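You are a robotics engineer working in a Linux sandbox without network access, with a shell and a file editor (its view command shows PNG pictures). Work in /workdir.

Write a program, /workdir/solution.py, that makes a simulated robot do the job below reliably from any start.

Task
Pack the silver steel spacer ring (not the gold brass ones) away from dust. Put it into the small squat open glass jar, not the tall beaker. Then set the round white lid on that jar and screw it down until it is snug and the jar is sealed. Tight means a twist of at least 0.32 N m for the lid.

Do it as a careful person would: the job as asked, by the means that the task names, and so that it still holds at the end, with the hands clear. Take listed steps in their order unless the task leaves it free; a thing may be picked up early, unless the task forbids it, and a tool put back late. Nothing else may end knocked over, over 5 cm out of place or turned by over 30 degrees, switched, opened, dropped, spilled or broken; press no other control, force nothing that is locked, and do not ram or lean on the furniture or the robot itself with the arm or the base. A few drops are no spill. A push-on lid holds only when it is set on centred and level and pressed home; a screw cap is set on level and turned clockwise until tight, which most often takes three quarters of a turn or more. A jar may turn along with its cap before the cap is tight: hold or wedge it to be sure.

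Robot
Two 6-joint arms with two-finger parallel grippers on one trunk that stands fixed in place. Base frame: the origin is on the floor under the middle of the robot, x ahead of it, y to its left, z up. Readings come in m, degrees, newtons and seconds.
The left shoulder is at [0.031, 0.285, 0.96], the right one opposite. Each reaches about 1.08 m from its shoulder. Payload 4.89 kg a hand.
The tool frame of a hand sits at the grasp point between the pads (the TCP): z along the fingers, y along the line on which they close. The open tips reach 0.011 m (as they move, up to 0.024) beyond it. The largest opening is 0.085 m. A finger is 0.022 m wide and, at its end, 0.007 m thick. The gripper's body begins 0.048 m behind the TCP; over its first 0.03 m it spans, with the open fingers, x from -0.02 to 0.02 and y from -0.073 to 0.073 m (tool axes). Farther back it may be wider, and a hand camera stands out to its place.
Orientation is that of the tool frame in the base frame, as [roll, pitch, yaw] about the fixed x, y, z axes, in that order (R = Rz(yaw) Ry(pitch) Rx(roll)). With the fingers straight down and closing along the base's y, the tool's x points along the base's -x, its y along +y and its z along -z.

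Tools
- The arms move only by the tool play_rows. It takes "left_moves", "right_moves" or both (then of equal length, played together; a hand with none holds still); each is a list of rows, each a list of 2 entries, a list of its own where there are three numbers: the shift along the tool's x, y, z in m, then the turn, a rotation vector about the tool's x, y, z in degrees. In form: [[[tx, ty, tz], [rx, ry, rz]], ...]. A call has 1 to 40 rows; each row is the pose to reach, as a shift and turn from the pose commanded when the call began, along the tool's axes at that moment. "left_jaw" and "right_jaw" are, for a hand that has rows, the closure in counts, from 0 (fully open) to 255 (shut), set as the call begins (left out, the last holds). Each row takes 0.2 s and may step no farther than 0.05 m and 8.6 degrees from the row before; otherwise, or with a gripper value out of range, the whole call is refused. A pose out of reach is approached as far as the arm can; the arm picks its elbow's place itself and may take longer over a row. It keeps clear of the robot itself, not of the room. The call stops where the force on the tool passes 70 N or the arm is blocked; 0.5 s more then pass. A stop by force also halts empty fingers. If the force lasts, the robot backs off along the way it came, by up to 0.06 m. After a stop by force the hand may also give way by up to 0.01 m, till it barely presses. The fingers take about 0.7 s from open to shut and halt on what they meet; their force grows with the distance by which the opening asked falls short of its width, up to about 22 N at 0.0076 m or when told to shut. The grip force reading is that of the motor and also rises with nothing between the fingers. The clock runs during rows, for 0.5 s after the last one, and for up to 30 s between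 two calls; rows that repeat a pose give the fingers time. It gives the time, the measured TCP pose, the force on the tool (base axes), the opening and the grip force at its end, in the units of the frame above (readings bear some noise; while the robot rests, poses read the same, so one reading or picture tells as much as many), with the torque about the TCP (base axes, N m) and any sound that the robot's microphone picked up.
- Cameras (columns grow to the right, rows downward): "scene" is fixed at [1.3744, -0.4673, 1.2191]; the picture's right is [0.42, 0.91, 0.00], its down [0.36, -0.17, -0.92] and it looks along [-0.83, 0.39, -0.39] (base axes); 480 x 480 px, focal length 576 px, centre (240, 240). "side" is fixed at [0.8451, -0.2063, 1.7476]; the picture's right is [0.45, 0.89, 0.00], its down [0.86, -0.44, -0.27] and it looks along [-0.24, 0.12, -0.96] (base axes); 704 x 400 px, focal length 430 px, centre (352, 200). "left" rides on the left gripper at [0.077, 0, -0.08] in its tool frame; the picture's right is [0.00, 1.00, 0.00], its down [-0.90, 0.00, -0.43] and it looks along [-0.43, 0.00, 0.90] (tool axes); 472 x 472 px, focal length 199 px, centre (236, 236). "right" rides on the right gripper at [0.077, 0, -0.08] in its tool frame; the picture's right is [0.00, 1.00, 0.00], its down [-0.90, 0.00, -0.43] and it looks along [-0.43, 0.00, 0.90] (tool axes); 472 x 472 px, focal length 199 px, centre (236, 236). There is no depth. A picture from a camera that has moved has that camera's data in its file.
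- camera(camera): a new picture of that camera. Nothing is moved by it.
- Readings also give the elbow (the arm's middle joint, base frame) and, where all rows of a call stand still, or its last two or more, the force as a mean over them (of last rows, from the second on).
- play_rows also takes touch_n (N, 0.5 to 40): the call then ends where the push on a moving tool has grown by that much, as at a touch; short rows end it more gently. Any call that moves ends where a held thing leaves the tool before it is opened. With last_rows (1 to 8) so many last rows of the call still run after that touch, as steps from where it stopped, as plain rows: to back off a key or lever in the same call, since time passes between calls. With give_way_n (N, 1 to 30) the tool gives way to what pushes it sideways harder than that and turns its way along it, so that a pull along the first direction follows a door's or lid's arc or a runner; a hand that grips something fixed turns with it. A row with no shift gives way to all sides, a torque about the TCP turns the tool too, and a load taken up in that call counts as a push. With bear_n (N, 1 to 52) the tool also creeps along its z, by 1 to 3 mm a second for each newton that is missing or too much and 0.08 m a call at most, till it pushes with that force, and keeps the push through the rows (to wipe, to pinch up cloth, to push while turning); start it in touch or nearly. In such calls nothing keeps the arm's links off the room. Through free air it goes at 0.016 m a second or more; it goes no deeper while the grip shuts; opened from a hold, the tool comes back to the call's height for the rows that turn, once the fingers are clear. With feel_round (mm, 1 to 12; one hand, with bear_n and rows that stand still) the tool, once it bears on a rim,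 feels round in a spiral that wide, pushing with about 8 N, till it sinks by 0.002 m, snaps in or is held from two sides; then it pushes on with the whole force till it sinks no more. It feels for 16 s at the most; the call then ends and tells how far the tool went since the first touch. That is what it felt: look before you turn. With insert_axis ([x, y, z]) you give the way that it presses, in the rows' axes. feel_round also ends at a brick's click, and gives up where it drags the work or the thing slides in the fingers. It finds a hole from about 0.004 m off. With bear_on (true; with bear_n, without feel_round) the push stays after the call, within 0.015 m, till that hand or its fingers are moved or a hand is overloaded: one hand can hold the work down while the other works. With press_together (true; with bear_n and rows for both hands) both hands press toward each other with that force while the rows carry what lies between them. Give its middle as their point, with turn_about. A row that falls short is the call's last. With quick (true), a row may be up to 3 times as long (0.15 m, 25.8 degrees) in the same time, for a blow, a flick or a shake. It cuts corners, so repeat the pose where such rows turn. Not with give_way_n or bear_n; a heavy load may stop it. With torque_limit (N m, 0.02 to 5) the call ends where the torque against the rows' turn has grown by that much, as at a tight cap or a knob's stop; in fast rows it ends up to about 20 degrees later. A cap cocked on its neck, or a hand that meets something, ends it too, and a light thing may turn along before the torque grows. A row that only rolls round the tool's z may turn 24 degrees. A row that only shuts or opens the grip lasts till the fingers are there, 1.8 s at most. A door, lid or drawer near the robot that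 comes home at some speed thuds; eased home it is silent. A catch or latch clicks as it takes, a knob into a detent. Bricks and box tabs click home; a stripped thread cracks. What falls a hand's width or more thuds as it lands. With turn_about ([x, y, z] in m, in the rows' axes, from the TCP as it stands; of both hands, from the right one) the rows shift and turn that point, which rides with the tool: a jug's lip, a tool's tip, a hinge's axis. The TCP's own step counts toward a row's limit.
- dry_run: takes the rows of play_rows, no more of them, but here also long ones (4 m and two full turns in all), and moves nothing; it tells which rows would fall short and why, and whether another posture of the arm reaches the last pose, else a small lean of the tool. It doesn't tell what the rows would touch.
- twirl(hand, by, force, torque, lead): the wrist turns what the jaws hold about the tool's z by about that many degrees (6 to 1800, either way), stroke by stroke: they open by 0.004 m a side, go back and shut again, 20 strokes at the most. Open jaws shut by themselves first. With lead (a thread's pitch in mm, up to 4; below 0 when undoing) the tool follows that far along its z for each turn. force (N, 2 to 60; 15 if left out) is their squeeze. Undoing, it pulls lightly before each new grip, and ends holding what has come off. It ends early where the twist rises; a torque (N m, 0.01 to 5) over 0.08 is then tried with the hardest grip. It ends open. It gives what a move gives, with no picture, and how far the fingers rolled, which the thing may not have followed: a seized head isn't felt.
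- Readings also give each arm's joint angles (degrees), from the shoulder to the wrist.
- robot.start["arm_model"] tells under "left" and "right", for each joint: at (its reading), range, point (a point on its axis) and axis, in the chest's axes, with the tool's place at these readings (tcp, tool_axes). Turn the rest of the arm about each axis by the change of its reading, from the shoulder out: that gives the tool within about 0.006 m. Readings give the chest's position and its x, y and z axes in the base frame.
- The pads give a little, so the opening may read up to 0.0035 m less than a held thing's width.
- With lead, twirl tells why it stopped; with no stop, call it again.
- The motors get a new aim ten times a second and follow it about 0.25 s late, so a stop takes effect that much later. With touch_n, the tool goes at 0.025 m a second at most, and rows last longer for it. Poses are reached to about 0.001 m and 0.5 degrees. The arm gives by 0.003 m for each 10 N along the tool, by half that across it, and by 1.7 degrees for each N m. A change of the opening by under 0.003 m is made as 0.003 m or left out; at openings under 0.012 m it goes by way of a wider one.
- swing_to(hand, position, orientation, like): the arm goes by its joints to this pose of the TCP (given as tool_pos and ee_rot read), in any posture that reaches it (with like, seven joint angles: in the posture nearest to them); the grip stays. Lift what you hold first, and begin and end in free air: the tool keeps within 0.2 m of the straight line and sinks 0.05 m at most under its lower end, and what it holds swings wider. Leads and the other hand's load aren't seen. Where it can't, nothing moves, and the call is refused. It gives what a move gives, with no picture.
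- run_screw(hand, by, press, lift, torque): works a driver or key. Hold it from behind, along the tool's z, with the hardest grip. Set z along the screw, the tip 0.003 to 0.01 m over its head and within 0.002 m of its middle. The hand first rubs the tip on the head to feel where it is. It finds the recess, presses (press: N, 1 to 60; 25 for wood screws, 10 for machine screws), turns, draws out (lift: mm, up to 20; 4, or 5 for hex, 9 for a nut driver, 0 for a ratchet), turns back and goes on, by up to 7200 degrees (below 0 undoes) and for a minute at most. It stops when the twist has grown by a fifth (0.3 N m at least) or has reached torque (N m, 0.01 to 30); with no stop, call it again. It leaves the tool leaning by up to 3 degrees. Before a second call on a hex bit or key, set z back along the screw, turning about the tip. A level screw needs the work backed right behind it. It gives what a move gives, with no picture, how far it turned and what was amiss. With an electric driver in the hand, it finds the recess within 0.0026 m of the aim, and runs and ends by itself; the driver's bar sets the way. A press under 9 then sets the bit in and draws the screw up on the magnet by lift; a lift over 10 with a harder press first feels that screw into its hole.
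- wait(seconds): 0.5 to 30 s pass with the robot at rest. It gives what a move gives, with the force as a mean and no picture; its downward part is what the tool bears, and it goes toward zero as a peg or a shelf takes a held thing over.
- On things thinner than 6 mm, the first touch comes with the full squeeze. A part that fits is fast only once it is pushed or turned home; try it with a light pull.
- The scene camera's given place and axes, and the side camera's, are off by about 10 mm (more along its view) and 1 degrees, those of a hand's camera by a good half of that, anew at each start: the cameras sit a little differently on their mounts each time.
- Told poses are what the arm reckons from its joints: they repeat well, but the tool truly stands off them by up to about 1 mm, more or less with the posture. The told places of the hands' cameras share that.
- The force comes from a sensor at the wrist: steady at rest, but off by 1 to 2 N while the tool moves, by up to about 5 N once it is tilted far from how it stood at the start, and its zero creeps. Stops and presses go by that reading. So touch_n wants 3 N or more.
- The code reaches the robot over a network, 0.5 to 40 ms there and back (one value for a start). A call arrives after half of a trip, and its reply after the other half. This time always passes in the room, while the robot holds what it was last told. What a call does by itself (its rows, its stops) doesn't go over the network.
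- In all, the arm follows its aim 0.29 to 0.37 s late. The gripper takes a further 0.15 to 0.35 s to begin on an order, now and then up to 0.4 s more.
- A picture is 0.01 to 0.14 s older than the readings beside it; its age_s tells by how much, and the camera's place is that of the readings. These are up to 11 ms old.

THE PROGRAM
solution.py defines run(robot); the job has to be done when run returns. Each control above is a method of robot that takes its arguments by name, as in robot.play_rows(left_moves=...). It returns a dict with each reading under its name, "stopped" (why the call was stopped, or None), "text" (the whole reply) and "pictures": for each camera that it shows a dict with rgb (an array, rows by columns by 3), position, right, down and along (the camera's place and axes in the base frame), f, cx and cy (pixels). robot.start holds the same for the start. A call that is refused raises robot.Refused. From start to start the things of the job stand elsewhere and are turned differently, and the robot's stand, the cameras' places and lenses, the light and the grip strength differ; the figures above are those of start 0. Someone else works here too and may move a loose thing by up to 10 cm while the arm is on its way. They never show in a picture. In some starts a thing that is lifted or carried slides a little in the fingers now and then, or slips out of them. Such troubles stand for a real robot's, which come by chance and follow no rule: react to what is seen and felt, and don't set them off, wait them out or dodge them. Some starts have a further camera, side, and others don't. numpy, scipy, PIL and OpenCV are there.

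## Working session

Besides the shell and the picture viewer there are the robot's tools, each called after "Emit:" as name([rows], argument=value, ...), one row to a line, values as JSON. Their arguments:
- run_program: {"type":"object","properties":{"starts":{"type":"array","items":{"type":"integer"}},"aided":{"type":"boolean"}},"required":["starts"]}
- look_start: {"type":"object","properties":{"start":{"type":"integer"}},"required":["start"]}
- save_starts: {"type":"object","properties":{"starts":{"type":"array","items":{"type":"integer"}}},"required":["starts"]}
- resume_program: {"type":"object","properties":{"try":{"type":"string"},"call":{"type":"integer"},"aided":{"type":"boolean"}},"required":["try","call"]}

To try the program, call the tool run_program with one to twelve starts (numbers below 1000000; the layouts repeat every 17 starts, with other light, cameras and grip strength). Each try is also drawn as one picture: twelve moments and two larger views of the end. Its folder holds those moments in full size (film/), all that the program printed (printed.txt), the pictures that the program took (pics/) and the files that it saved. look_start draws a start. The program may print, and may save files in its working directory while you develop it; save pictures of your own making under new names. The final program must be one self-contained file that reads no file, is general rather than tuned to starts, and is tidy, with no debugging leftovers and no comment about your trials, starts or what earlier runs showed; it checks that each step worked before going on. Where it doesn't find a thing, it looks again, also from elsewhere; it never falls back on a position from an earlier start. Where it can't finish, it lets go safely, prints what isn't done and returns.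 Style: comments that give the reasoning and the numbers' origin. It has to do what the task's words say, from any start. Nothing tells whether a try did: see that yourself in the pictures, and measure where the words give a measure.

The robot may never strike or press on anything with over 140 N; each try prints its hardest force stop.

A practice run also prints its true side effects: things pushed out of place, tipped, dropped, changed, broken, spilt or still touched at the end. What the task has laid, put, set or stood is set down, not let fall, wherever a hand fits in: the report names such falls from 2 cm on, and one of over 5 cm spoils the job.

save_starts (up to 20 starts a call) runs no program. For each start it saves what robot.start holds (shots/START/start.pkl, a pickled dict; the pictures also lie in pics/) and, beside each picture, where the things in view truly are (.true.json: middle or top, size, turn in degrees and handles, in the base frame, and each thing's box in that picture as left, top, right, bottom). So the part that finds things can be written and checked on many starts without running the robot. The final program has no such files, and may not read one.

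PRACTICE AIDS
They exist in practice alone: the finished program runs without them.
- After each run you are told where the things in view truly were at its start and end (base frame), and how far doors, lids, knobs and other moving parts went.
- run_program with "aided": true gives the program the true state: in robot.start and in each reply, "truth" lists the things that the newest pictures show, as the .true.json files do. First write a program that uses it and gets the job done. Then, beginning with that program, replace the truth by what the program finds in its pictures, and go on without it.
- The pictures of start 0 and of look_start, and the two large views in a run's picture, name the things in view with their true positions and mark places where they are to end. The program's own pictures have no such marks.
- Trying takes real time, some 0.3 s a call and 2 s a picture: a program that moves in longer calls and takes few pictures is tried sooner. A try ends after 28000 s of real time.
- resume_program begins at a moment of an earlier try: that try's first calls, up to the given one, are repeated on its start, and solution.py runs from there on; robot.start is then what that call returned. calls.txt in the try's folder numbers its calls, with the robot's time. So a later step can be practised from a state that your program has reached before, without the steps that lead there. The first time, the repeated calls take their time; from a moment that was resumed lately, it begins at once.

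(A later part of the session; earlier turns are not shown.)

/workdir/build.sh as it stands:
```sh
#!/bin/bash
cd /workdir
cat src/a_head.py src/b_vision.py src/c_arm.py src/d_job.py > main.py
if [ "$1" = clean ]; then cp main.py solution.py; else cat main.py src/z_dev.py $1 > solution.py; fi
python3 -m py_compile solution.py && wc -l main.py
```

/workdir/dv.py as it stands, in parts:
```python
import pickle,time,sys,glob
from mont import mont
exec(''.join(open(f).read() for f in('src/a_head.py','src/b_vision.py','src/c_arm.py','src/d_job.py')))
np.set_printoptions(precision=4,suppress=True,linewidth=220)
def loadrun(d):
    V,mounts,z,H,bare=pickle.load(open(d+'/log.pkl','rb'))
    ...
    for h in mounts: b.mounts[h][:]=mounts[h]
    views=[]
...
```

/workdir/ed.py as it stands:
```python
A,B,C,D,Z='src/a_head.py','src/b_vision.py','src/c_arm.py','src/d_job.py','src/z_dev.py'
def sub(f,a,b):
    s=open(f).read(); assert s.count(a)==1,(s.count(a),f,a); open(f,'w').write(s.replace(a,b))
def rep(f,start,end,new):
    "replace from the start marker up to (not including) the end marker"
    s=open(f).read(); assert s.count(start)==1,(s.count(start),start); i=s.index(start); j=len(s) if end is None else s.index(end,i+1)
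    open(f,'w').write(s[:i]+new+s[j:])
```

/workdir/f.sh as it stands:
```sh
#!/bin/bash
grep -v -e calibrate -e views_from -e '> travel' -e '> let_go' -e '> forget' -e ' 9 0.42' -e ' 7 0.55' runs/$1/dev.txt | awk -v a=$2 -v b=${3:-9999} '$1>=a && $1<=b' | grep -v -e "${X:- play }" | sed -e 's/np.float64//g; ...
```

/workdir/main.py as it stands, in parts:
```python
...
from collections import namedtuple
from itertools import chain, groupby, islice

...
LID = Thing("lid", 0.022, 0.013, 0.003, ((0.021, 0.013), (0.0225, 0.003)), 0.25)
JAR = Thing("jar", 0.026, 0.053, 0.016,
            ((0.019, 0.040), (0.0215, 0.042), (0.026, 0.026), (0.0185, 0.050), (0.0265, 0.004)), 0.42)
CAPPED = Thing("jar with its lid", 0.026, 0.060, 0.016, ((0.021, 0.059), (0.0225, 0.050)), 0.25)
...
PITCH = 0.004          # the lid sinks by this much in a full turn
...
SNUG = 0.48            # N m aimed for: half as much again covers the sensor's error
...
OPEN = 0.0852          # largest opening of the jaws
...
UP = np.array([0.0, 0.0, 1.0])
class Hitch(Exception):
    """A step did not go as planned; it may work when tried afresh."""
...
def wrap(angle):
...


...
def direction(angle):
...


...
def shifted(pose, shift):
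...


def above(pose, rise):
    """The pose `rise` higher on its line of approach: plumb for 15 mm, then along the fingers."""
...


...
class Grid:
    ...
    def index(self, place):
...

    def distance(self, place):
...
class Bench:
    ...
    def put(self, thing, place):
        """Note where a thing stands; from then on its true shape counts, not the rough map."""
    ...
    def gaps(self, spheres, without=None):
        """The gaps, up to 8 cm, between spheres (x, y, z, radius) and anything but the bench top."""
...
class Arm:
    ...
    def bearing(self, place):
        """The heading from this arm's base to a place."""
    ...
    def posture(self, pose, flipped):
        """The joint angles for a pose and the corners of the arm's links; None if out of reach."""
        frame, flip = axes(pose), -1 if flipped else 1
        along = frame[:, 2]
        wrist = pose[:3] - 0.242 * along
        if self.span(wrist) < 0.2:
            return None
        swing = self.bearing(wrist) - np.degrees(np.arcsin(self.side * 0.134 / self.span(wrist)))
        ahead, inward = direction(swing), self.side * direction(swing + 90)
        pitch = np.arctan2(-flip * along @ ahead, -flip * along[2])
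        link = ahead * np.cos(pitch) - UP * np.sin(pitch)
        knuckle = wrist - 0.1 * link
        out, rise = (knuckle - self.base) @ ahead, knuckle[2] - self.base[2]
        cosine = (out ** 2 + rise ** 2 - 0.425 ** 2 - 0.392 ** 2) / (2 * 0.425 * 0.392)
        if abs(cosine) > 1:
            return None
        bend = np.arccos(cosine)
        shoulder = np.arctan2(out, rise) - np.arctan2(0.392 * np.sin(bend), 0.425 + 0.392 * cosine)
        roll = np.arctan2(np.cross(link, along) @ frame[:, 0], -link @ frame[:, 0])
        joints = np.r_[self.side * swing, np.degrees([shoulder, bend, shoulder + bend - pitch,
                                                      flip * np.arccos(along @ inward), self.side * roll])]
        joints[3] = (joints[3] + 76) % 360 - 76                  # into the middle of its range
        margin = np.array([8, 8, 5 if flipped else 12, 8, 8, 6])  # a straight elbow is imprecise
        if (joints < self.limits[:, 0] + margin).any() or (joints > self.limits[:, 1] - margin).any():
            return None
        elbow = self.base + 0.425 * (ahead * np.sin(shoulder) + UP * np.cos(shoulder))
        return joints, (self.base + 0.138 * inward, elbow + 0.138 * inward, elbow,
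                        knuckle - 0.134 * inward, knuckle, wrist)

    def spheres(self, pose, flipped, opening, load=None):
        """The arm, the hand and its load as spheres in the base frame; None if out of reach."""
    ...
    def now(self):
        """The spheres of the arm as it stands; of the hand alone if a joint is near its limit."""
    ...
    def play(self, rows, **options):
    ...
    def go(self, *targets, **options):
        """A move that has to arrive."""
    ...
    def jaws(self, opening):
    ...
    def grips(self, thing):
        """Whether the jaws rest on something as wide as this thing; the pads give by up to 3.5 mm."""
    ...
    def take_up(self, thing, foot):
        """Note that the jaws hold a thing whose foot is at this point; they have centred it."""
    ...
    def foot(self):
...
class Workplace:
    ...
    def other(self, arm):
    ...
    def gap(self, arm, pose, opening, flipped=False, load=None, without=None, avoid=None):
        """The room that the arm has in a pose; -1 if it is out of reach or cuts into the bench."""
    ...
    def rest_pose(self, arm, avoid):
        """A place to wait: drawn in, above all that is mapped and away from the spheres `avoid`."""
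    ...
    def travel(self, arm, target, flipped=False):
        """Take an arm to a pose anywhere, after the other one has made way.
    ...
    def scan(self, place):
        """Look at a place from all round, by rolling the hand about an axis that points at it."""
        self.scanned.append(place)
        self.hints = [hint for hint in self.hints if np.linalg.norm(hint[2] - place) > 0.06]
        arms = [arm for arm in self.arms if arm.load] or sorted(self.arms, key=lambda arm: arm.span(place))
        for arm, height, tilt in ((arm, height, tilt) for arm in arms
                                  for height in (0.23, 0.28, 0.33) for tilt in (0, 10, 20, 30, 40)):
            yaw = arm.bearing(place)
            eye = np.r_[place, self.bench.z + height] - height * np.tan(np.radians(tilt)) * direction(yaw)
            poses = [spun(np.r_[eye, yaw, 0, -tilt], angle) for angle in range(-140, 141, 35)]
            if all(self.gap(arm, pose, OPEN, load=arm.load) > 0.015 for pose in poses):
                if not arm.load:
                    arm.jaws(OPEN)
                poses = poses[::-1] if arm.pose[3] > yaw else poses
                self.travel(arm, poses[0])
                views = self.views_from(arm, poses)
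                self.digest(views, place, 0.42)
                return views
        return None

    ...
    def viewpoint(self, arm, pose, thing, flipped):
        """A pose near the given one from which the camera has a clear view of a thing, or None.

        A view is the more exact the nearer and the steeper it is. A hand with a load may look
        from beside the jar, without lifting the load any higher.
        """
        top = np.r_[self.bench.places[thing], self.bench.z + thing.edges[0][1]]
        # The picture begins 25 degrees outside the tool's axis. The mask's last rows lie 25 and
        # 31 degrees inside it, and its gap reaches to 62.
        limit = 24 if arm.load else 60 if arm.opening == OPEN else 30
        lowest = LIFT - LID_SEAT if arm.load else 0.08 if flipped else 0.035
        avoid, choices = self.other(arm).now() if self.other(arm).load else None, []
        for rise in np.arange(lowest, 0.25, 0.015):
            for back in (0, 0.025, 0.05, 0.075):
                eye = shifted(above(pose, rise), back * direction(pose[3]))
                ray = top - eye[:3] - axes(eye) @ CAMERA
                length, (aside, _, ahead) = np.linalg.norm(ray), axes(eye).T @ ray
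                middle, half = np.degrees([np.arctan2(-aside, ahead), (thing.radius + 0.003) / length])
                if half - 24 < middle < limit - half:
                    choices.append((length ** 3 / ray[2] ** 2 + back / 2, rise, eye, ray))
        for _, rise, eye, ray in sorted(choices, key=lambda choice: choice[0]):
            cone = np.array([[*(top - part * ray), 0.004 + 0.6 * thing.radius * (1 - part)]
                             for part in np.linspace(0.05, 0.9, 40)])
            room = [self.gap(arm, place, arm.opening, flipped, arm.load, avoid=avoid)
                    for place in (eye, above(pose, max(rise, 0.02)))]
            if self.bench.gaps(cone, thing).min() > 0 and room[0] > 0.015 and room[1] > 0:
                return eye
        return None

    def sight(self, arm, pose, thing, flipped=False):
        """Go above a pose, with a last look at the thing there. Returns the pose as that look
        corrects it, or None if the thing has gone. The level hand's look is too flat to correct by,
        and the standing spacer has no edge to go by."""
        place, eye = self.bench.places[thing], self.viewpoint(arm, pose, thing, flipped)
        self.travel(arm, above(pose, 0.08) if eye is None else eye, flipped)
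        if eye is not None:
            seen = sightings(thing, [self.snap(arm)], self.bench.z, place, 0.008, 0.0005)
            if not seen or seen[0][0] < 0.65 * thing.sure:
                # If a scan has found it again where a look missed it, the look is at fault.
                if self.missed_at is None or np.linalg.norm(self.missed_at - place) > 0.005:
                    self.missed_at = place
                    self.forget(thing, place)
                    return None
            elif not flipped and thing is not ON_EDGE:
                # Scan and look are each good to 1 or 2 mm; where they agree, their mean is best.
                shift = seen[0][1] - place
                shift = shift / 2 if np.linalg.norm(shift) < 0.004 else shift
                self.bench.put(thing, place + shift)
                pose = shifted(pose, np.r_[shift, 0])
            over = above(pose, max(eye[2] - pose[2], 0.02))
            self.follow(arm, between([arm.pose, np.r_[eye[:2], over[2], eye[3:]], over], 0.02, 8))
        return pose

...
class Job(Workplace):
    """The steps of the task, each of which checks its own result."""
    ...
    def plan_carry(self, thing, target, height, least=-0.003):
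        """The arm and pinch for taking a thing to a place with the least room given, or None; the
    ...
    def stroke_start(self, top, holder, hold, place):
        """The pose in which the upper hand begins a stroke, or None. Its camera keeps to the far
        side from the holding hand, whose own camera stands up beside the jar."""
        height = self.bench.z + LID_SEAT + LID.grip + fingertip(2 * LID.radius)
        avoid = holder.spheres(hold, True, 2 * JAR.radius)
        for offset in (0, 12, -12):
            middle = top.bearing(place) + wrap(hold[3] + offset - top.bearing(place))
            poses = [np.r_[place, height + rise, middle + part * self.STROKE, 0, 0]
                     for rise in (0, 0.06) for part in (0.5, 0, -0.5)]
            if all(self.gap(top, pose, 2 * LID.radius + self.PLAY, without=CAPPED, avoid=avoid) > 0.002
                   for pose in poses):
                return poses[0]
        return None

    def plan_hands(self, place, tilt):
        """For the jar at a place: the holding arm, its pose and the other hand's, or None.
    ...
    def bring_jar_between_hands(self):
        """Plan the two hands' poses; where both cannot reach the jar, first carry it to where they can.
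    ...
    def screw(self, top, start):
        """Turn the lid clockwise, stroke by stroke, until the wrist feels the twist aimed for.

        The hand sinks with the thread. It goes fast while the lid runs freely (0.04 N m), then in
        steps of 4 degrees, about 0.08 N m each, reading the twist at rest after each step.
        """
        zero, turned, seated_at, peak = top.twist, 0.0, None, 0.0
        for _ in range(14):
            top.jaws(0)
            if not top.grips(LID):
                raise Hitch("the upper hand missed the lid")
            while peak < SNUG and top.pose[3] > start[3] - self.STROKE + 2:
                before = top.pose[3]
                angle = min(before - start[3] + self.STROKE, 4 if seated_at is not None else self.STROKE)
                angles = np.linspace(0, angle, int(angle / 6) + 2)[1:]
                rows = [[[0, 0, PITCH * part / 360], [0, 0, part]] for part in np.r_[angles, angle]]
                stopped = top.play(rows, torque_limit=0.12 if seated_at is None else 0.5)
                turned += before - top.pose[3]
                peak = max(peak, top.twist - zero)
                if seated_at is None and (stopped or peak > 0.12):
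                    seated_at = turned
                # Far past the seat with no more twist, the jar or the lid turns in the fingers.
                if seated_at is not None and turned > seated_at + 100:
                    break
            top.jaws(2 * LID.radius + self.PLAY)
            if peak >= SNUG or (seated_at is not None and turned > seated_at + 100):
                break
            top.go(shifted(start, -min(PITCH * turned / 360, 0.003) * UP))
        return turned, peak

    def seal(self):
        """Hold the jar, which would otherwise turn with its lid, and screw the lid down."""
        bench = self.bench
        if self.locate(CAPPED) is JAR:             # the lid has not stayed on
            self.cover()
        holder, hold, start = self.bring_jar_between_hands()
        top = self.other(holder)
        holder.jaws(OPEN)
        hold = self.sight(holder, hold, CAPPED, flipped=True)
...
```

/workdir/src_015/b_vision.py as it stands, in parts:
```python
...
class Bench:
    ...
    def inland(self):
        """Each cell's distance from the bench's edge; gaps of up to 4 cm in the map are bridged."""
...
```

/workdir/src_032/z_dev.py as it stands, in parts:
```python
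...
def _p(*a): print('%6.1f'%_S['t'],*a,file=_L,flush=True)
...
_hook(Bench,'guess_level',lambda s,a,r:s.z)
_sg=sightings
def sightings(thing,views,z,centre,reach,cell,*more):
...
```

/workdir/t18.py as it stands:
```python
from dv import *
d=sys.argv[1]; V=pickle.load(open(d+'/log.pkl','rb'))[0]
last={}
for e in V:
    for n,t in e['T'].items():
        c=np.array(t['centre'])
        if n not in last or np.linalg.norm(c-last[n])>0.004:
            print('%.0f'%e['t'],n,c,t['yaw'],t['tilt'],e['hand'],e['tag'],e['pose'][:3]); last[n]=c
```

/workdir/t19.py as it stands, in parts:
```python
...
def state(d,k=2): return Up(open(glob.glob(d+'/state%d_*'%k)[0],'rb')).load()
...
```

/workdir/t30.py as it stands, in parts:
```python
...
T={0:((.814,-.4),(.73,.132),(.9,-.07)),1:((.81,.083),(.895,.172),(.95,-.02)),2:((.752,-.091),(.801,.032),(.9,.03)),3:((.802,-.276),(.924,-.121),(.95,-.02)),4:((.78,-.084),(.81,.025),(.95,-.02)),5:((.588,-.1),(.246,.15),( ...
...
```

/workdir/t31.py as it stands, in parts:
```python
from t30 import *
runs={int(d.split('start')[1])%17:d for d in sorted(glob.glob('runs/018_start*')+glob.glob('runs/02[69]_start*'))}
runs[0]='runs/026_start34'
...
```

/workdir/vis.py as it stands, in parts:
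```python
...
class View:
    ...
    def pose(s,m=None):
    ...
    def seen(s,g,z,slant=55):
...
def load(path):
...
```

```bash
cd /workdir; W=200 ./f.sh 032_start52 0 | awk '/> seal/{f++} f>=1' | sed 's/cer \[[^]]*\] y[-0-9]* t[0-9]*//' | head -24; echo; W=200 ./f.sh 032_start59 0 | awk '/> seal/{f++} f>=1' | sed 's/cer \[[^]]*\] y[-0-9]* t[0-9]*//' | grep -v -e '> scan' -e feel_down -e '! travel' -e '! sight'| head -60
```

```text
 361.2 > seal
 361.2 > carry jar with its lid [0.9 0.1]
 361.2 = plan_carry left [ 0.8952 0.1695 0.7974 77.3809 0.  -10. ] 0.015
 361.2 > grasp left jar with its lid [ 0.8952 0.1695 0.7974 77.3809 0. -10. ]
 372.7 see jar with its lid 1 0.008 [0.45 ERR 1.3 -0.4]
 377.9 = sight jar with its lid [ 0.8956 0.1699 0.7974 77.3809 0.  -10. ]  jar [0.895 0.172 0.786] y-150 t0 lid [0.895 0.172 0.813] y-150 t0
 386.0 > set_down left [0.9 0.1]
 393.2 = feel_down 0.00010104283674727821
 393.2 > release left 0.07
 396.8 = bring_jar_between_hands right [ 0.888  0.0926 0.7855 211.7576 0.  70. ] [ 0.9  0.1  0.8307 -101.2424 0.  0. ]
 405.6 > fold right True
 411.3 swin r 0 {} [ 0.6399 -0.4201 1.0892] [-179.3 -70.0 -0.6] F [-1.5 -1.0 1.5] Tz 0.09 w 0.0852 0.2 
 420.8 see jar with its lid 1 0.008 [0.73 ERR 0.7 0.3]
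 422.4 = sight jar with its lid [ 0.888  0.0926 0.7855 211.7576 0.  70. ]  jar [0.9 0.102 0.786] y-154 t0 lid [0.9 0.102 0.813] y-154 t0
 430.4 ! travel Hitch"out of the left arms reach"
 430.4 ! sight Hitch"out of the left arms reach"
 430.4 ! seal Hitch"out of the left arms reach"
 430.4 > release right 0.09
 434.2 > seal
 434.2 = bring_jar_between_hands right [ 0.8883 0.0929 0.7855 211.7628 0.  70. ] [ 0.9003 0.1003 0.8307 -101.2372 0.  0. ]
 438.3 see jar with its lid 1 0.008 [0.74 ERR 0.4 0.2]
 439.8 = sight jar with its lid [ 0.8883 0.0929 0.7855 211.7628 0.  70. ]  jar [0.901 0.101 0.786] y-155 t0 lid [0.901 0.101 0.813] y-156 t0
 447.7 ! travel Hitch"out of the left arms reach"
 447.7 ! sight Hitch"out of the left arms reach"

 548.6 > seal
 573.1 > carry jar with its lid [0.784 0.38 ]
 573.1 = plan_carry left [ 0.5926 0.5895 0.7973 -28.3398 0.  0. ] 0.0152
 573.1 > grasp left jar with its lid [ 0.5926 0.5895 0.7973 -28.3398 0. 0. ]
 592.5 see jar with its lid 1 0.008 [0.70 ERR -0.3 1.1]
 598.0 = sight jar with its lid [ 0.5926 0.5898 0.7973 -28.3398 0.  0. ]  jar [0.593 0.589 0.786] y158 t0 lid [0.593 0.589 0.813] y-40 t0
 605.3 > set_down left [0.784 0.38 ]
 621.0 > release left 0.07
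 624.2 = bring_jar_between_hands right [ 0.7722 0.3708 0.7805 217.8545 0.  95. ] [ 0.784  0.38  0.8321 -119.1455 0.  0. ]
 630.6 > fold right True
 636.1 swin r 0 {} [ 0.6393 -0.4204 1.0907] [-179.4 -70.0 -0.5] F [-1.3 -1.8 -1.7] Tz 0.17 w 0.0851 0.1 
 646.8 see jar with its lid 1 0.008 [0.74 ERR 2.4 1.0]
 648.4 = sight jar with its lid [ 0.7722 0.3708 0.7805 217.8545 0.  95. ]  jar [0.785 0.38 0.786] y157 t0 lid [0.785 0.38 0.813] y-41 t0
 662.2 see jar with its lid 1 0.008 [0.86 ERR -1.2 -0.6]
 664.2 = sight jar with its lid [ 0.7833 0.3803 0.8321 -119.1455 0.  0. ]  jar [0.784 0.381 0.786] y158 t0 lid [0.784 0.381 0.813] y-40 t0
 795.2 ! screw Hitchthe upper hand missed the lid
 795.2 ! seal Hitchthe upper hand missed the lid
 804.7 > release right 0.09
 807.9 > seal
 807.9 = bring_jar_between_hands right [ 0.7715 0.3711 0.7805 217.8917 0.  95. ] [ 0.7833 0.3803 0.8321 -119.1083 0.  0. ]
 811.8 see jar with its lid 1 0.008 []
 811.8 = sight jar with its lid None  jar [0.792 0.389 0.786] y156 t0 lid [0.792 0.389 0.811] y168 t0
 811.8 ! seal Hitchthe jar has been moved
 811.8 > seal
 813.6 > fold right False
 828.2 swin r 0 {} [ 0.48 -0.4203 1.0907] [179.9 0.3 -180.0] F [0.6 -0.5 -0.1] Tz 0.0 w 0.0851 0.1 
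 850.7 see jar with its lid 9 0.01 [0.76 ERR -1.3 -0.5]
 882.3 > carry jar with its lid [0.844 0.32 ]
 882.3 = plan_carry left [0.7907 0.3885 0.7973 6.5411 0.  0. ] 0.0625
 882.3 > grasp left jar with its lid [0.7907 0.3885 0.7973 6.5411 0. 0. ]
 903.1 see jar with its lid 1 0.008 [0.76 ERR -1.3 -0.5]
 908.1 = sight jar with its lid [0.7907 0.3885 0.7973 6.5411 0.  0. ]  jar [0.792 0.389 0.786] y156 t0 lid [0.792 0.389 0.811] y168 t0
 915.3 > set_down left [0.844 0.32 ]
 917.4 ! set_down Hitchthe left arm stopped short row 7 left hand: the held thing left the tool
 917.4 ! carry Hitchthe left arm stopped short row 7 left hand: the held thing left the tool
 917.4 ! bring_jar_between_hands Hitchthe left arm stopped short row 7 left hand: the held thing left the tool
 917.4 ! seal Hitchthe left arm stopped short row 7 left hand: the held thing left the tool
 920.4 > seal
 944.5 see jar with its lid 9 0.01 [0.73 ERR -1.1 -0.3]
 944.5 = bring_jar_between_hands right [ 0.8341 0.3095 0.7805 223.3014 0.  95. ] [ 0.8449 0.3197 0.8321 -89.6986 0.  0. ]
 961.8 > fold right True
 967.3 swin r 0 {} [ 0.6398 -0.4199 1.0909] [-179.8 -70.0 -0.3] F [-0.8 -2.5 -1.5] Tz 0.28 w 0.0851 0.1 
 977.4 see jar with its lid 1 0.008 [0.72 ERR 0.9 0.3]
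 979.1 = sight jar with its lid [ 0.8341 0.3095 0.7805 223.3014 0.  95. ]  jar [0.846 0.32 0.786] y146 t0 lid [0.846 0.32 0.811] y157 t0
 994.5 see jar with its lid 1 0.008 [0.85 ERR -1.4 -0.9]
 996.4 = sight jar with its lid [ 0.8447 0.32  0.8321 -89.6986 0.  0. ]  jar [0.846 0.321 0.786] y146 t0 lid [0.846 0.321 0.811] y158 t0
1020.8 = screw 114.19930186528646 0.5499999999999999
1029.9 > release right 0.09
1033.4 > carry jar with its lid [0.5923 0.5894]
1033.4 = plan_carry left [ 0.8447 0.32  0.7973 16.7448 0.  0. ] 0.0119
1033.4 > grasp left jar with its lid [ 0.8447 0.32 0.7973 16.7448 0. 0. ]
1034.8 > fold right False
1049.0 swin r 0 {} [ 0.4802 -0.4202 1.0911] [179.9 0.0 -179.8] F [0.4 -0.1 1.0] Tz -0.02 w 0.0851 0.0 
1059.3 see jar with its lid 1 0.008 [0.75 ERR -1.1 -1.0]
1064.3 = sight jar with its lid [ 0.8448 0.32  0.7973 16.7448 0.  0. ]  jar [0.846 0.321 0.786] y146 t0 lid [0.846 0.321 0.81 ] y45 t0
1071.9 > set_down left [0.5923 0.5894]
1079.4 ! set_down Hitchthe left arm stopped short row 5 left hand: the held thing left the tool
1079.4 ! carry Hitchthe left arm stopped short row 5 left hand: the held thing left the tool
1107.9 see jar with its lid 9 0.01 [0.73 ERR -1.9 0.9]
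1107.9 > carry jar with its lid [0.5923 0.5894]
```

```bash
cd /workdir; X=zzz W=150 ./f.sh 032_start59 648 800 | sed -e 's/\[179.[0-9] [-0-9.]* /[/;s/\[-1[78][0-9.]* [-0-9.]* /[/' -e 's/play //;s/{torque_limit: /{/' | cut -c1-125 | awk 'NR<26 || NR%6==0 || /jaw/' | head -70; cat > t32.py <<'E'
from t19 import *
j=state('runs/032_start52',3); L,R=j.arms
for p in ([.9,.1],[.9003,.1003],[.901,.101]):
  for rise in (0,0.02,0.04,0.06,0.07,0.08,0.1):
    print(p,rise,[L.posture(np.r_[p,0.8307+rise,-101.2-k,0,0],False) is not None for k in (0,35,70)],end='|')
  print()
E
python3 t32.py
```

```text
 648.4 r 5 {} [0.7723 0.3708 0.8757] [0.5 -85.0 -142.7] F [-2.2 -3.0 -2.7] Tz 0.09 w 0.0851 0.1 
 648.4 = sight jar with its lid [ 0.7722 0.3708 0.7805 217.8545 0.  95. ] cer [0.786 0.379 0.769] y2 t0 jar [0.785 0.38 0.786
 653.4 r 22 {touch_n: 6} [0.7725 0.3714 0.7799] [0.5 -84.9 -142.7] F [-1.7 -3.0 -2.5] Tz 0.16 w 0.0851 0.0 
 655.5 r 1 {right_jaw: 255} [0.7725 0.3714 0.7804] [-0.8 -84.7 -141.4] F [-2.1 -3.0 -2.0] Tz 0.1 w 0.0514 42.9 
 656.9 l 1 {left_jaw: 0} [0.4799 0.4209 1.0908] [180.0 0.0 179.7] F [0.0 0.4 0.2] Tz -0.01 w 0.0851 0.2 
 662.2 l 23 {} [0.7598 0.3367 0.8675] [61.0] F [-0.2 0.2 0.6] Tz 0.0 w 0.0851 0.0 
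 662.2 see jar with its lid 1 0.008 [0.86 ERR -1.2 -0.6]
 664.2 l 6 {} [0.783 0.3805 0.8669] [61.0] F [-0.2 -0.1 0.2] Tz -0.01 w 0.0851 0.1 
 664.2 = sight jar with its lid [ 0.7833 0.3803 0.8321 -119.1455 0.  0. ] cer [0.785 0.38 0.769] y3 t0 jar [0.784 0.381 0.786
 665.6 l 1 {left_jaw: 90} [0.783 0.3805 0.8669] [61.0] F [-0.3 -0.7 -0.1] Tz 0.0 w 0.0553 0.0 
 668.0 l 9 {touch_n: 5} [0.7837 0.3801 0.8326] [60.6] F [0.1 0.1 0.7] Tz 0.0 w 0.0553 0.0 
 670.0 l 1 {left_jaw: 255} [0.7835 0.3803 0.8327] [60.6] F [-0.4 0.8 0.7] Tz 0.01 w 0.043 42.7 
 672.4 l 13 {0.12} [0.7837 0.38 0.8323] [11.8] F [-1.5 3.0 0.8] Tz 0.05 w 0.043 42.9 
 673.2 l 5 {0.12} [0.784 0.3793 0.8322] [11.6] F [-0.9 5.7 0.5] Tz 0.05 w 0.043 43.0 
 674.0 l 5 {0.12} [0.7842 0.379 0.8322] [11.5] F [-1.3 5.9 2.5] Tz 0.05 w 0.043 43.1 
 674.9 l 5 {0.12} [0.7842 0.3785 0.8323] [11.5] F [-0.5 8.2 2.6] Tz 0.04 w 0.043 43.3 
 675.7 l 5 {0.12} [0.7842 0.3779 0.8322] [11.4] F [0.0 10.3 1.6] Tz 0.03 w 0.043 42.8 
 676.5 l 5 {0.12} [0.7844 0.3775 0.8323] [11.4] F [0.3 11.2 1.4] Tz 0.03 w 0.043 42.5 
 677.3 l 5 {0.12} [0.7852 0.3763 0.8323] [10.9] F [-0.2 12.3 1.9] Tz 0.04 w 0.043 42.9 
 678.1 l 5 {0.12} [0.785 0.3761 0.8324] [10.9] F [0.8 13.4 1.7] Tz 0.04 w 0.043 42.8 
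 678.9 l 5 {0.12} [0.7855 0.3753 0.8327] [10.9] F [-0.4 15.0 1.5] Tz 0.01 w 0.043 42.8 
 679.7 l 5 {0.12} [0.7856 0.3749 0.8324] [10.5] F [-0.5 14.8 1.1] Tz 0.05 w 0.043 43.0 
 680.5 l 5 {0.12} [0.7858 0.3746 0.8325] [10.5] F [-1.2 15.4 1.1] Tz 0.04 w 0.043 42.9 
 681.4 l 5 {0.12} [0.786 0.374 0.8325] [10.5] F [-0.5 17.0 1.1] Tz 0.04 w 0.043 42.8 
 682.2 l 5 {0.12} [0.7861 0.3732 0.8328] [10.1] F [0.1 19.1 1.2] Tz 0.04 w 0.043 42.7 
 686.2 l 5 {0.12} [0.7867 0.3702 0.833 ] [9.7] F [0.2 24.7 3.0] Tz 0.03 w 0.043 42.4 
 691.1 l 5 {0.12} [0.7868 0.3667 0.8335] [8.9] F [-0.2 29.7 2.6] Tz 0.05 w 0.043 42.8 
 696.0 l 4 {0.12} [0.7873 0.3611 0.834 ] [8.2] F [-3.5 34.0 4.0] Tz 0.09 w 0.043 43.2 
 700.8 l 4 {0.12} [0.7862 0.3559 0.8338] [7.1] F [-4.8 37.1 6.2] Tz 0.1 w 0.043 42.8 
 705.7 l 4 {0.12} [0.7873 0.351 0.8345] [-168.7 0.7 6.3] F [-4.6 43.9 6.1] Tz 0.11 w 0.043 43.0 
 710.6 l 4 {0.12} [0.7878 0.3472 0.8352] [-167.5 0.9 5.9] F [-3.8 50.7 6.9] Tz 0.08 w 0.043 43.9 
 715.5 l 4 {0.12} [0.7873 0.3434 0.8356] [-166.4 1.4 4.8] F [-6.5 54.4 9.5] Tz 0.07 w 0.0437 43.9 
 720.6 l 2 {0.5} [0.7905 0.3258 0.8482] [-167.6 2.5 3.4] F [2.4 -4.6 6.7] Tz 0.01 w 0.0 35.6 
 725.6 l 2 {0.5} [0.7906 0.3233 0.847 ] [-166.3 3.1 2.9] F [4.8 1.4 6.8] Tz -0.05 w 0.0 35.1 
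 730.5 l 2 {0.5} [0.7902 0.317 0.8461] [-165.8 3.8 2.4] F [1.8 -1.9 4.5] Tz 0.0 w 0.0 35.2 
 735.4 l 2 {0.5} [0.788 0.3131 0.8436] [-165.4 4.7 1.9] F [0.5 0.2 0.1] Tz 0.05 w 0.0 35.6 
 740.3 l 2 {0.5} [0.7887 0.3083 0.8438] [-164.5 5.4 1.5] F [-0.4 -0.5 0.3] Tz -0.01 w 0.0 35.7 
 745.1 l 2 {0.5} [0.7877 0.3032 0.8434] [-163.7 6.1 1.0] F [0.1 -0.6 0.3] Tz -0.01 w 0.0 35.4 
 750.0 l 2 {0.5} [0.7873 0.2986 0.8438] [-163.0 6.8 0.2] F [0.0 -0.5 0.2] Tz -0.02 w 0.0 35.8 
 754.9 l 2 {0.5} [0.7868 0.2946 0.8436] [-162.6 7.8 -0.3] F [0.1 -0.2 0.1] Tz -0.01 w 0.0 35.5 
 759.7 l 2 {0.5} [0.7864 0.2899 0.8438] [-161.9 8.4 -1.1] F [0.2 -1.0 0.4] Tz -0.01 w 0.0 35.3 
 764.6 l 2 {0.5} [0.7863 0.2852 0.8436] [-161.1 9.6 -1.4] F [0.5 -0.6 0.8] Tz 0.01 w 0.0 35.6 
 769.5 l 2 {0.5} [0.7858 0.2805 0.8437] [-160.2 10.4 -1.8] F [0.1 -0.8 0.1] Tz 0.0 w 0.0 35.7 
 774.4 l 2 {0.5} [0.7853 0.2762 0.8435] [-159.9 11.3 -2.7] F [0.0 -0.9 -0.2] Tz -0.01 w 0.0 35.3 
 779.2 l 2 {0.5} [0.7849 0.2719 0.8434] [-159.1 12.1 -3.0] F [0.3 -0.6 -0.1] Tz 0.01 w 0.0 35.2 
 784.1 l 2 {0.5} [0.7843 0.2661 0.8438] [-158.6 13.5 -3.4] F [-0.1 -1.1 -0.2] Tz -0.04 w 0.0 35.4 
 789.5 l 1 {left_jaw: 90} [0.7832 0.2601 0.8435] [-157.6 14.8 -4.2] F [0.2 -0.9 -0.2] Tz 0.01 w 0.0549 0.2 
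 793.0 l 14 {} [0.7835 0.3803 0.8317] [60.6] F [-0.2 -0.7 -0.2] Tz 0.01 w 0.0549 0.0 
 795.2 l 1 {left_jaw: 255} [0.7872 0.3813 0.8384] [60.9] F [7.5 0.8 11.2] Tz 0.07 w 0.0 33.8 
 796.6 l 1 {left_jaw: 162} [0.7857 0.3822 0.8359] [61.0] F [3.7 3.6 7.2] Tz 0.07 w 0.0318 1.3 
 799.4 l 3 {} [0.7854 0.3818 0.8905] [60.9] F [0.1 -0.5 -0.6] Tz -0.02 w 0.0308 0.0 
[0.9, 0.1] 0 [True, True, True]|[0.9, 0.1] 0.02 [True, True, True]|[0.9, 0.1] 0.04 [True, True, True]|[0.9, 0.1] 0.06 [True, True, True]|[0.9, 0.1] 0.07 [True, True, True]|[0.9, 0.1] 0.08 [False, False, False]|[0.9, 0.1] 0.1 [False, False, False]|
[0.9003, 0.1003] 0 [True, True, True]|[0.9003, 0.1003] 0.02 [True, True, True]|[0.9003, 0.1003] 0.04 [True, True, True]|[0.9003, 0.1003] 0.06 [True, True, True]|[0.9003, 0.1003] 0.07 [True, True, True]|[0.9003, 0.1003] 0.08 [False, False, False]|[0.9003, 0.1003] 0.1 [False, False, False]|
[0.901, 0.101] 0 [True, True, True]|[0.901, 0.101] 0.02 [True, True, True]|[0.901, 0.101] 0.04 [True, True, True]|[0.901, 0.101] 0.06 [True, True, True]|[0.901, 0.101] 0.07 [True, True, True]|[0.901, 0.101] 0.08 [False, False, False]|[0.901, 0.101] 0.1 [False, False, False]|
```

```bash
cd /workdir; awk '$1>=672 && $1<=674.1' runs/032_start59/dev.txt | cut -c1-420; cat > t32.py <<'E'
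from t19 import *
j=state('runs/032_start59',3); L,R=j.arms
h=R.spheres(np.array([0.7722,0.3708,0.7805,217.85,0,95.]),True,0.052)
for yaw in (-119,-135,-150,-160,-168.2,-175,-189):
    p=np.array([0.7833,0.3803,0.8321,yaw,0,0]); s=L.spheres(p,False,0.044)
    D=cdist(s[:,:3],h[:,:3])-s[:,3:]-h[:,3]; i,k=np.unravel_index(D.argmin(),D.shape); print(yaw,round(D.min(),4),i,k,s[i],h[k],L.posture(p,False)[0].round())
print(L.limits)
E
python3 t32.py; grep -h "bring_jar_between_hands (" runs/0[23]*/dev.txt | sed -e 's/np.float64//g;s/array//g;s/  */ /g' -e "s/[(',)]//g;s/.*hands//;s/cpu.*//" | awk '{print}' | sort | uniq | tr -d '[]' | awk '{printf "%s %.2f %.2f hy %.0f t%.0f top %.0f; ", $1,$2,$3,$5,$7,$11}'
```

```text
 672.4     play l 13 {'torque_limit': 0.12} [0.7837 0.38   0.8323] [-179.6, 0.0, 11.8] F [-1.5, 3.0, 0.8] Tz 0.05 w 0.043 42.9 
 673.2     play l 5 {'torque_limit': 0.12} [0.784  0.3793 0.8322] [-179.3, -0.1, 11.6] F [-0.9, 5.7, 0.5] Tz 0.05 w 0.043 43.0 
 674.0     play l 5 {'torque_limit': 0.12} [0.7842 0.379  0.8322] [-179.2, -0.2, 11.5] F [-1.3, 5.9, 2.5] Tz 0.05 w 0.043 43.1 
-119 0.0178 0 6 [0.8022 0.3618 0.8143 0.004 ] [0.8028 0.3572 0.7889 0.004 ] [  -8.   41.   81.  122.   90. -127.]
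-135 0.0176 28 28 [0.7702 0.4033 0.8143 0.004 ] [0.7666 0.4038 0.7889 0.004 ] [  -8.   41.   81.  122.   90. -143.]
-150 0.0177 25 28 [0.7705 0.4024 0.8143 0.004 ] [0.7666 0.4038 0.7889 0.004 ] [  -8.   41.   81.  122.   90. -158.]
-160 0.0175 22 28 [0.768  0.4019 0.8143 0.004 ] [0.7666 0.4038 0.7889 0.004 ] [  -8.   41.   81.  122.   90. -168.]
left 0.75 -0.02 hy 148 t70 top 183; left 0.75 -0.01 hy 148 t70 top 183; left 0.83 -0.15 hy 143 t70 top 166; left 0.87 -0.13 hy 146 t70 top 169; right 0.25 0.14 hy 282 t70 top -43; right 0.26 0.05 hy 277 t70 top -48; right 0.30 0.17 hy 268 t70 top -57; right 0.72 0.12 hy 219 t70 top -106; right 0.72 0.12 hy 219 t70 top -106; right 0.73 0.00 hy 212 t70 top -113; right 0.73 0.00 hy 212 t70 top -113; right 0.75 0.17 hy 221 t70 top -104; right 0.75 0.17 hy 221 t70 top -104; right 0.77 0.37 hy 218 t95 top -119; right 0.77 0.37 hy 218 t95 top -119; right 0.78 0.21 hy 221 t70 top -104; right 0.78 0.21 hy 221 t70 top -104; right 0.79 0.19 hy 220 t70 top -105; right 0.79 0.02 hy 211 t70 top -114; right 0.79 0.19 hy 220 t70 top -105; right 0.79 0.02 hy 211 t70 top -114; right 0.79 0.35 hy 227 t95 top -86; right 0.79 0.02 hy 211 t70 top -114; right 0.79 0.07 hy 214 t70 top -111; right 0.80 0.07 hy 214 t70 top -111; right 0.80 0.02 hy 211 t70 top -114; right 0.80 0.02 hy 211 t70 top -114; right 0.80 0.09 hy 214 t70 top -111; right 0.80 0.09 hy 214 t70 top -111; right 0.83 0.19 hy 218 t70 top -95; right 0.83 0.19 hy 218 t70 top -95; right 0.83 0.31 hy 223 t95 top -90; right 0.84 0.30 hy 223 t95 top -90; right 0.87 0.07 hy 211 t70 top -102; right 0.89 0.09 hy 212 t70 top -101; right 0.89 0.12 hy 223 t70 top -102; right 0.89 0.09 hy 212 t70 top -101; right 0.89 0.09 hy 212 t70 top -101; right 0.89 0.09 hy 212 t70 top -101; right 0.89 0.09 hy 212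 t70 top -101; right 0.89 0.09 hy 212 t70 top -101; right 0.89 0.09 hy 212 t70 top -101; right 0.89 0.09 hy 212 t70 top -101; right 0.89 0.09 hy 212 t70 top -101; right 0.89 0.09 hy 212 t70 top -101; right 0.89 0.09 hy 212 t70 top -101; right 0.89 0.09 hy 212 t70 top -101; right 0.89 0.09 hy 212 t70 top -101; Traceback (most recent call last):
  File "/workdir/t32.py", line 6, in <module>
    D=cdist(s[:,:3],h[:,:3])-s[:,3:]-h[:,3]; i,k=np.unravel_index(D.argmin(),D.shape); print(yaw,round(D.min(),4),i,k,s[i],h[k],L.posture(p,False)[0].round())
            ~^^^^^^
TypeError: 'NoneType' object is not subscriptable
```

```bash
cd /workdir; W=200 ./f.sh 032_start62 0 | awk '/> cover/{f++} f>=1' | sed 's/cer \[[^]]*\] y[-0-9]* t[0-9]*//' | grep -v -e '> scan' -e '! travel' -e '! sight' | awk '/feel_down/{n++; if (n>5 && n<41) next} 1' | head -42| cut -c1-170; echo;  W=260 ./f.sh 032_start65 0 | grep -e '1 0.008' -e '= sight.*None' | cut -c1-200; python3 t18.py runs/032_start65 | cut -c1-60 | head -12
```

```text
 266.7 > cover
 307.6 see lid 9 0.01 [0.76 ERR 0.1 -0.2]
 307.6 = plan_carry left [ 0.947  0.0306 0.7872 -14.6694 0.  -20. ] 0.0726
 307.6 > grasp left lid [ 0.947 0.0306 0.7872 -14.6694 0. -20. ]
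 330.8 see lid 1 0.008 [0.53 ERR -0.9 0.4]
 332.6 = sight lid [ 0.9465 0.0309 0.7872 -14.6694 0.  -20. ]  jar [0.983 0.333 0.786] y-131 t0 lid [0.95 0.03 0.766] y-90 t0
 339.4 = feel_down 0.00024497506272125325
 349.5 INHAND lid [-0.3 -0.3 0.5] tilt 0
 349.5 see jar 1 0.008 [0.46 ERR -2.0 5.4]
 351.3 = sight jar [ 0.9802 0.3418 0.8332 -76.3858 0.  -20.3 ]  jar [0.983 0.333 0.786] y-131 t0 lid [0.978 0.356 0.876] y-152 t0
 356.6 wait [1.4 0.3 1.5] [0.4 0.3 -0.2]
 356.6 = weigh -1.5
 360.9 = feel_down 0.00044497660500641967
 364.1 = feel_down 0.006800000000000028
 367.3 = feel_down 0.006700000000000039
 370.5 = feel_down 0.006700000000000039
 490.7 = feel_down 0.006299999999999972
 494.0 = feel_down 0.00649999999999995
 494.0 = seat False
 497.6 wait [1.2 1.0 1.8] [0.1 0.9 -0.7]
 497.6 = weigh -1.8
 499.3 ! cover Hitchthe lid did not settle on the jar
 499.3 > set_down left [0.92 0.4 ]
 510.2 = feel_down 0.0006449766050063976
 510.2 > release left 0.07
 513.5 > cover
 537.5 see lid 9 0.01 [0.64 ERR -0.6 -0.9]
 568.5 see jar 9 0.01 [0.61 ERR -0.4 -0.3]
 568.5 = plan_carry left [ 0.918  0.3986 0.7863 17.6059 0.  -10. ] 0.0151
 568.5 > grasp left lid [ 0.918 0.3986 0.7863 17.6059 0. -10. ]
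 590.4 see lid 1 0.008 [0.72 ERR 0.6 -0.0]
 595.9 = sight lid [ 0.9186 0.3991 0.7863 17.6059 0.  -10. ]  jar [0.986 0.337 0.786] y-130 t0 lid [0.92 0.4 0.766] y-153 t0
 602.3 = feel_down 8.852293868077954e-05
 609.9 = sight jar [ 0.9844 0.3353 0.8323 48.8552 0.  -10.5 ]  jar [0.986 0.337 0.786] y-130 t0 lid [0.978 0.328 0.893] y-122 t0
 615.8 wait [0.2 1.0 1.0] [0.2 0.2 -0.3]
 615.8 = weigh -1.0
 620.1 = feel_down -0.00011147706131919843
 624.6 = feel_down 0.0
 624.6 = seat True
 624.6 > release left 0.06
 627.9 > seal
 627.9 > carry jar with its lid [0.84 0.2 ]

 181.8 see steel spacer 1 0.008 []
 181.8 = sight steel spacer None cer [ 0.724 -0.311 0.765] y104 t0 jar [0.745 0.009 0.786] y131 t0 lid [ 0.9 -0.02 0.766] y-90 t0
 322.3 see steel spacer 1 0.008 [0.66 ERR 0.8 0.0]
 340.0 see jar 1 0.008 [0.75 ERR 0.8 0.3]
 455.2 see lid 1 0.008 []
 455.2 = sight lid None cer [0.746 0.009 0.769] y19 t0 jar [0.745 0.009 0.786] y132 t0 lid [ 0.9 -0.02 0.766] y-90 t0
 561.9 see lid 1 0.008 [0.53 ERR 0.4 -0.5]
 579.5 see jar 1 0.008 [0.80 ERR -0.7 -0.2]
 620.0 see jar with its lid 1 0.008 [0.46 ERR -0.4 1.2]
 636.6 see jar with its lid 1 0.008 [0.58 ERR 0.7 -0.8]
3 steel spacer [ 0.771 -0.244  0.765] 102.0 0 left views_fro
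3 crystal jar [0.745 0.009 0.786] 131.0 0 left views_from [0
98 lid [ 0.9   -0.02   0.766] -90.0 0 left views_from [0.740
182 steel spacer [ 0.724 -0.311  0.765] 104.0 0 right sight 
340 steel spacer [ 0.742 -0.066  0.789] 12.0 0 right sight [
372 steel spacer [0.746 0.009 0.769] 19.0 0 left views_from 
580 lid [ 0.819 -0.007  0.801] -164.0 1 right sight [ 0.8177
620 lid [0.744 0.009 0.813] -164.0 0 right sight [0.7351 0.0
```

```bash
cd /workdir; cat > e4.py <<'E'
from ed import *
sub(C,'''        joints[3] = (joints[3] + 76) % 360 - 76                  # into the middle of its range
''','''        joints[3] = (joints[3] + 76) % 360 - 76                  # into the middle of its range
        rolled = self.side * (swing + 180 * flipped - pose[3])   # a yaw may not be wound up a turn
        joints[5] = rolled + wrap(joints[5] - rolled)
''')
rep(D,"        for _, rise, eye, ray in sorted(choices","    def sight(",'''        choices.sort(key=lambda choice: choice[0])
        for spare, (_, rise, eye, ray) in product((0.015, 0.005), choices):
            cone = np.array([[*(top - part * ray), 0.004 + 0.6 * thing.radius * (1 - part)]
                             for part in np.linspace(0.05, 0.9, 40)])
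            room = [self.gap(arm, place, arm.opening, flipped, arm.load, avoid=avoid)
                    for place in (eye, above(pose, max(rise, 0.02)))]
            if self.bench.gaps(cone, thing).min() > 0 and room[0] > spare and room[1] > 0:
                return eye
        return None

''')
sub(A,"chain, groupby, islice","chain, groupby, islice, product")
sub(D,'''        for arm, height, tilt in ((arm, height, tilt) for arm in arms
                                  for height in (0.23, 0.28, 0.33) for tilt in (0, 10, 20, 30, 40)):''','''        for arm, height, tilt in product(arms, (0.23, 0.28, 0.33), (0, 10, 20, 30, 40)):''')
sub(D,"self.travel(arm, above(pose, 0.08) if eye is None else eye, flipped)","self.travel(arm, above(pose, 0.055) if eye is None else eye, flipped)")
sub(D,'''                shift = seen[0][1] - place
                shift = shift / 2 if np.linalg.norm(shift) < 0.004 else shift
''','''                # Where not, the thing has shifted, or a flat look at the clear jar has erred.
                shift = seen[0][1] - place
                shift *= 0.5 if np.linalg.norm(shift) < 0.004 else 0 if thing is JAR else 1
''')
rep(D,"        zero, turned, seated_at, peak = top.twist","    def seal(self):",'''        zero, turned, seated_at, peak = top.twist, 0.0, np.inf, 0.0

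        def is_over():
            # Far past the seat with no more twist, the jar or the lid turns in the fingers.
            return peak >= SNUG or turned > seated_at + 100

        for _ in range(14):
            top.jaws(0)
            while not is_over() and top.pose[3] > start[3] - self.STROKE + 2:
                if not top.grips(LID):
                    raise Hitch("the upper hand does not hold the lid")
                before, free = top.pose[3], seated_at == np.inf
                angle = min(before - start[3] + self.STROKE, self.STROKE if free else 4)
                angles = np.linspace(0, angle, int(angle / 6) + 2)[1:]
                rows = [[[0, 0, PITCH * part / 360], [0, 0, part]] for part in np.r_[angles, angle]]
                stopped = top.play(rows, torque_limit=0.12 if free else 0.5)
                turned += before - top.pose[3]
                peak = max(peak, top.twist - zero)
                if free and (stopped or peak > 0.12):
                    seated_at = turned
                if not stopped and before - top.pose[3] < angle - 2.5:     # the arm can turn no farther
                    break
            top.jaws(2 * LID.radius + self.PLAY)
            if is_over():
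                break
            top.go(shifted(start, -min(PITCH * turned / 360, 0.003) * UP))
        return turned, peak

''')
E
python3 e4.py; cat > t32.py <<'E'
from t19 import *
j=state('runs/032_start59',3); L,R=j.arms
print(L.limits.T)
print(j.plan_hands(np.array([.784,.38]),95))
for d in ('runs/032_start59','runs/032_start62','runs/030_start39'):
  V=pickle.load(open(d+'/log.pkl','rb'))[0]; bad=0
  for e in V:
    a=j.arms[e['hand']=='right']; fl=e['pose'][5]>60; 
    if a.posture(e['pose'],fl) is None: bad+=1; print(e['hand'],e['pose'],e['tag'])
  print(d,len(V),bad)
print(R.posture(np.array([0.7722,0.3708,0.7805,217.85,0,95.]),True)[0], L.posture(np.array([0.83,-0.15,0.7855,143,0,70.]),True)[0])
rest=j.rest_pose(R,L.now()); yaw=R.bearing(rest); print(R.posture(np.r_[rest[:3] + 0.16 * direction(yaw), yaw + 180, 0, 70],True)[0])
E
python3 t32.py; grep -h '= screw' runs/03*/dev.txt | wc -l; X=zzz W=150 ./f.sh 032_start63 0 | grep -e 'torque_limit: 0.5' | sed -e 's/\[179.[0-9] [-0-9.]* /[/;s/\[-1[78][0-9.]* [-0-9.]* /[/' | cut -c1-140
```

```text
[[-170.  -95.    2.  -66. -170. -175.]
 [ 170.  112.  164.  273.  170.  175.]]
None
runs/032_start59 161 0
runs/032_start62 83 0
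runs/030_start39 73 0
[ 41.6201  93.0675   8.4442  16.5225 -93.7557  -0.3291] [ 25.7801  67.9797  45.6823   3.304  -79.4647  -3.8813]
[-22.3362  -1.4797 109.0411  -3.918  -69.0765  -7.9991]
16
 483.2 play l 2 {torque_limit: 0.5} [0.7599 0.1833 0.829 ] [35.5] F [0.6 -0.1 0.8] Tz 0.23 w 0.0437 37.3 
 484.3 play l 2 {torque_limit: 0.5} [0.7599 0.1833 0.829 ] [31.8] F [1.3 0.4 0.4] Tz 0.31 w 0.0437 37.7 
 485.4 play l 2 {torque_limit: 0.5} [0.7599 0.1833 0.8289] [27.8] F [-0.8 -0.2 1.1] Tz 0.41 w 0.0437 37.8 
 486.4 play l 2 {torque_limit: 0.5} [0.7599 0.1833 0.8289] [23.9] F [1.0 0.2 0.7] Tz 0.49 w 0.0437 37.1 
```

```bash
cd /workdir; python3 - <<'E'
from ed import *
sub(D,"for offset in (0, 12, -12):","for offset in (0, 12, -12, 24, -24):")
E
cat > t33.py <<'E'
from t30 import *
runs={int(d.split('start')[1])%17:d for d in sorted(glob.glob('runs/018_start*')+glob.glob('runs/02[69]_start*')+glob.glob('runs/032_start*'))}
part=int(sys.argv[1]); rng=np.random.default_rng(part)
for lay in sorted(runs)[part::2]:
    j,V=loadrun(runs[lay]); b=j.bench; P=[np.array(p) for p in T[lay]]; out=[]
    for p,r in zip(P,(.02,.034,.03)): b.heights[(b.grid.distance(p)<r)&(b.heights<0.08)]=0
    for t in V[-1].e['T'].values(): b.heights[(b.grid.distance(np.array(t['centre']))<.034)&(b.heights<0.08)]=0
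    j.scan=lambda p:None
    moved=[]
    def carry(th,spot):
        ok=j.plan_carry(th,spot,0) is not None
        if ok: moved.append(spot)
        return ok
    j.carry=carry; t0=time.time()
    for a in [None,*np.arange(0,360,40)]:
        q=P[1]+(0 if a is None else rng.uniform(.06,.1)*direction(a)[:2])
        b.places={}; b.tree=None
        if a is not None and (b.gaps(np.array([[*q,b.z+h,.026] for h in (0.005,.05,0.08)])).min()<0.004 or b.inland[b.grid.index(q)]<.026): continue
        b.put(CAPPED,q); moved.clear()
        try: h,hold,start=j.bring_jar_between_hands(); s='%d'%(100*np.linalg.norm(moved[0]-q) if moved else 0)+('L' if hold[5]>90 else '')
        except (Hitch,Stuck) as e: out.append('FAIL %s'%q.round(3)); continue
        at=moved[0] if moved else q; b.put(CAPPED,at)
        if j.viewpoint(h,hold,CAPPED,True) is None: s+='h'
        top=j.other(h); h.pose,h.flipped,h.opening=hold,True,.052; h.width=.052; h.take_up(CAPPED,np.r_[at,b.z])
        if j.viewpoint(top,start,CAPPED,False) is None: s+='t'
        h.pose,h.flipped,h.opening,h.load=np.array([.48,-.42*h.side,1.09,0,0,0]),False,OPEN,None
        if moved and np.linalg.norm(at-P[1])>0.025 and not j.plan_carry(CAPPED,P[1],0): s+='NOBACK'
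        out.append(s)
    print(lay,' '.join(out),'%ds'%(time.time()-t0),flush=True)
E
(timeout 560 python3 t33.py 0 > v/s0.txt 2>&1 &) ; timeout 560 python3 t33.py 1 > v/s1.txt 2>&1; sleep 20; cat v/s0.txt v/s1.txt
```

```text
0 0 0 0 0 0 0 1s
2 0 3 0 0 0 0 0 0 2s
4 0 2 0 0 0 0 2 2s
6 0 2 0 0 0 0 1s
8 33L 29L 34L 40L 41L 26L 2s
10 0 5 6 10 0 0 0 2s
12 0ht 5 9 14 0 2 2s
14 0 0 0 0 0 0 1s
16 0 7 1 0 0 0 5 2s
1 3 10 13 7 4 1 0 0 0 6 3s
3 2 10 6 0 0 0 0 7 9 3s
5 9 0 4 3 9 0 0 5s
7 0 0 0 0 0 0 6 2s
9 0 0 11 15 0 0 1s
11 19 26 21 11 11 16 2s
13 4 9 8 0 0 0 4 8 13 2s
15 0 0 0 0 0 0 0 1s
```

```bash
cd /workdir; grep -c "with its lid 1 0.008" runs/032_start63/dev.txt; python3 - <<'E'
from ed import *
sub(Z,"_sg=sightings","""_fo=Job.follow
def _follow(s,arm,path):
    if arm.load:
        h=[p[2]-arm.pose[2]+arm.foot()[2]-s.bench.z for p in path]
        _p('  CARRY',arm.load.thing.name,' '.join('%d'%(100*x) for x in h))
    return _fo(s,arm,path)
Job.follow=_follow
_sg=sightings""")
E
./build.sh; rm -rf src_033; cp -r src src_033
```

```text
0
1571 main.py
```

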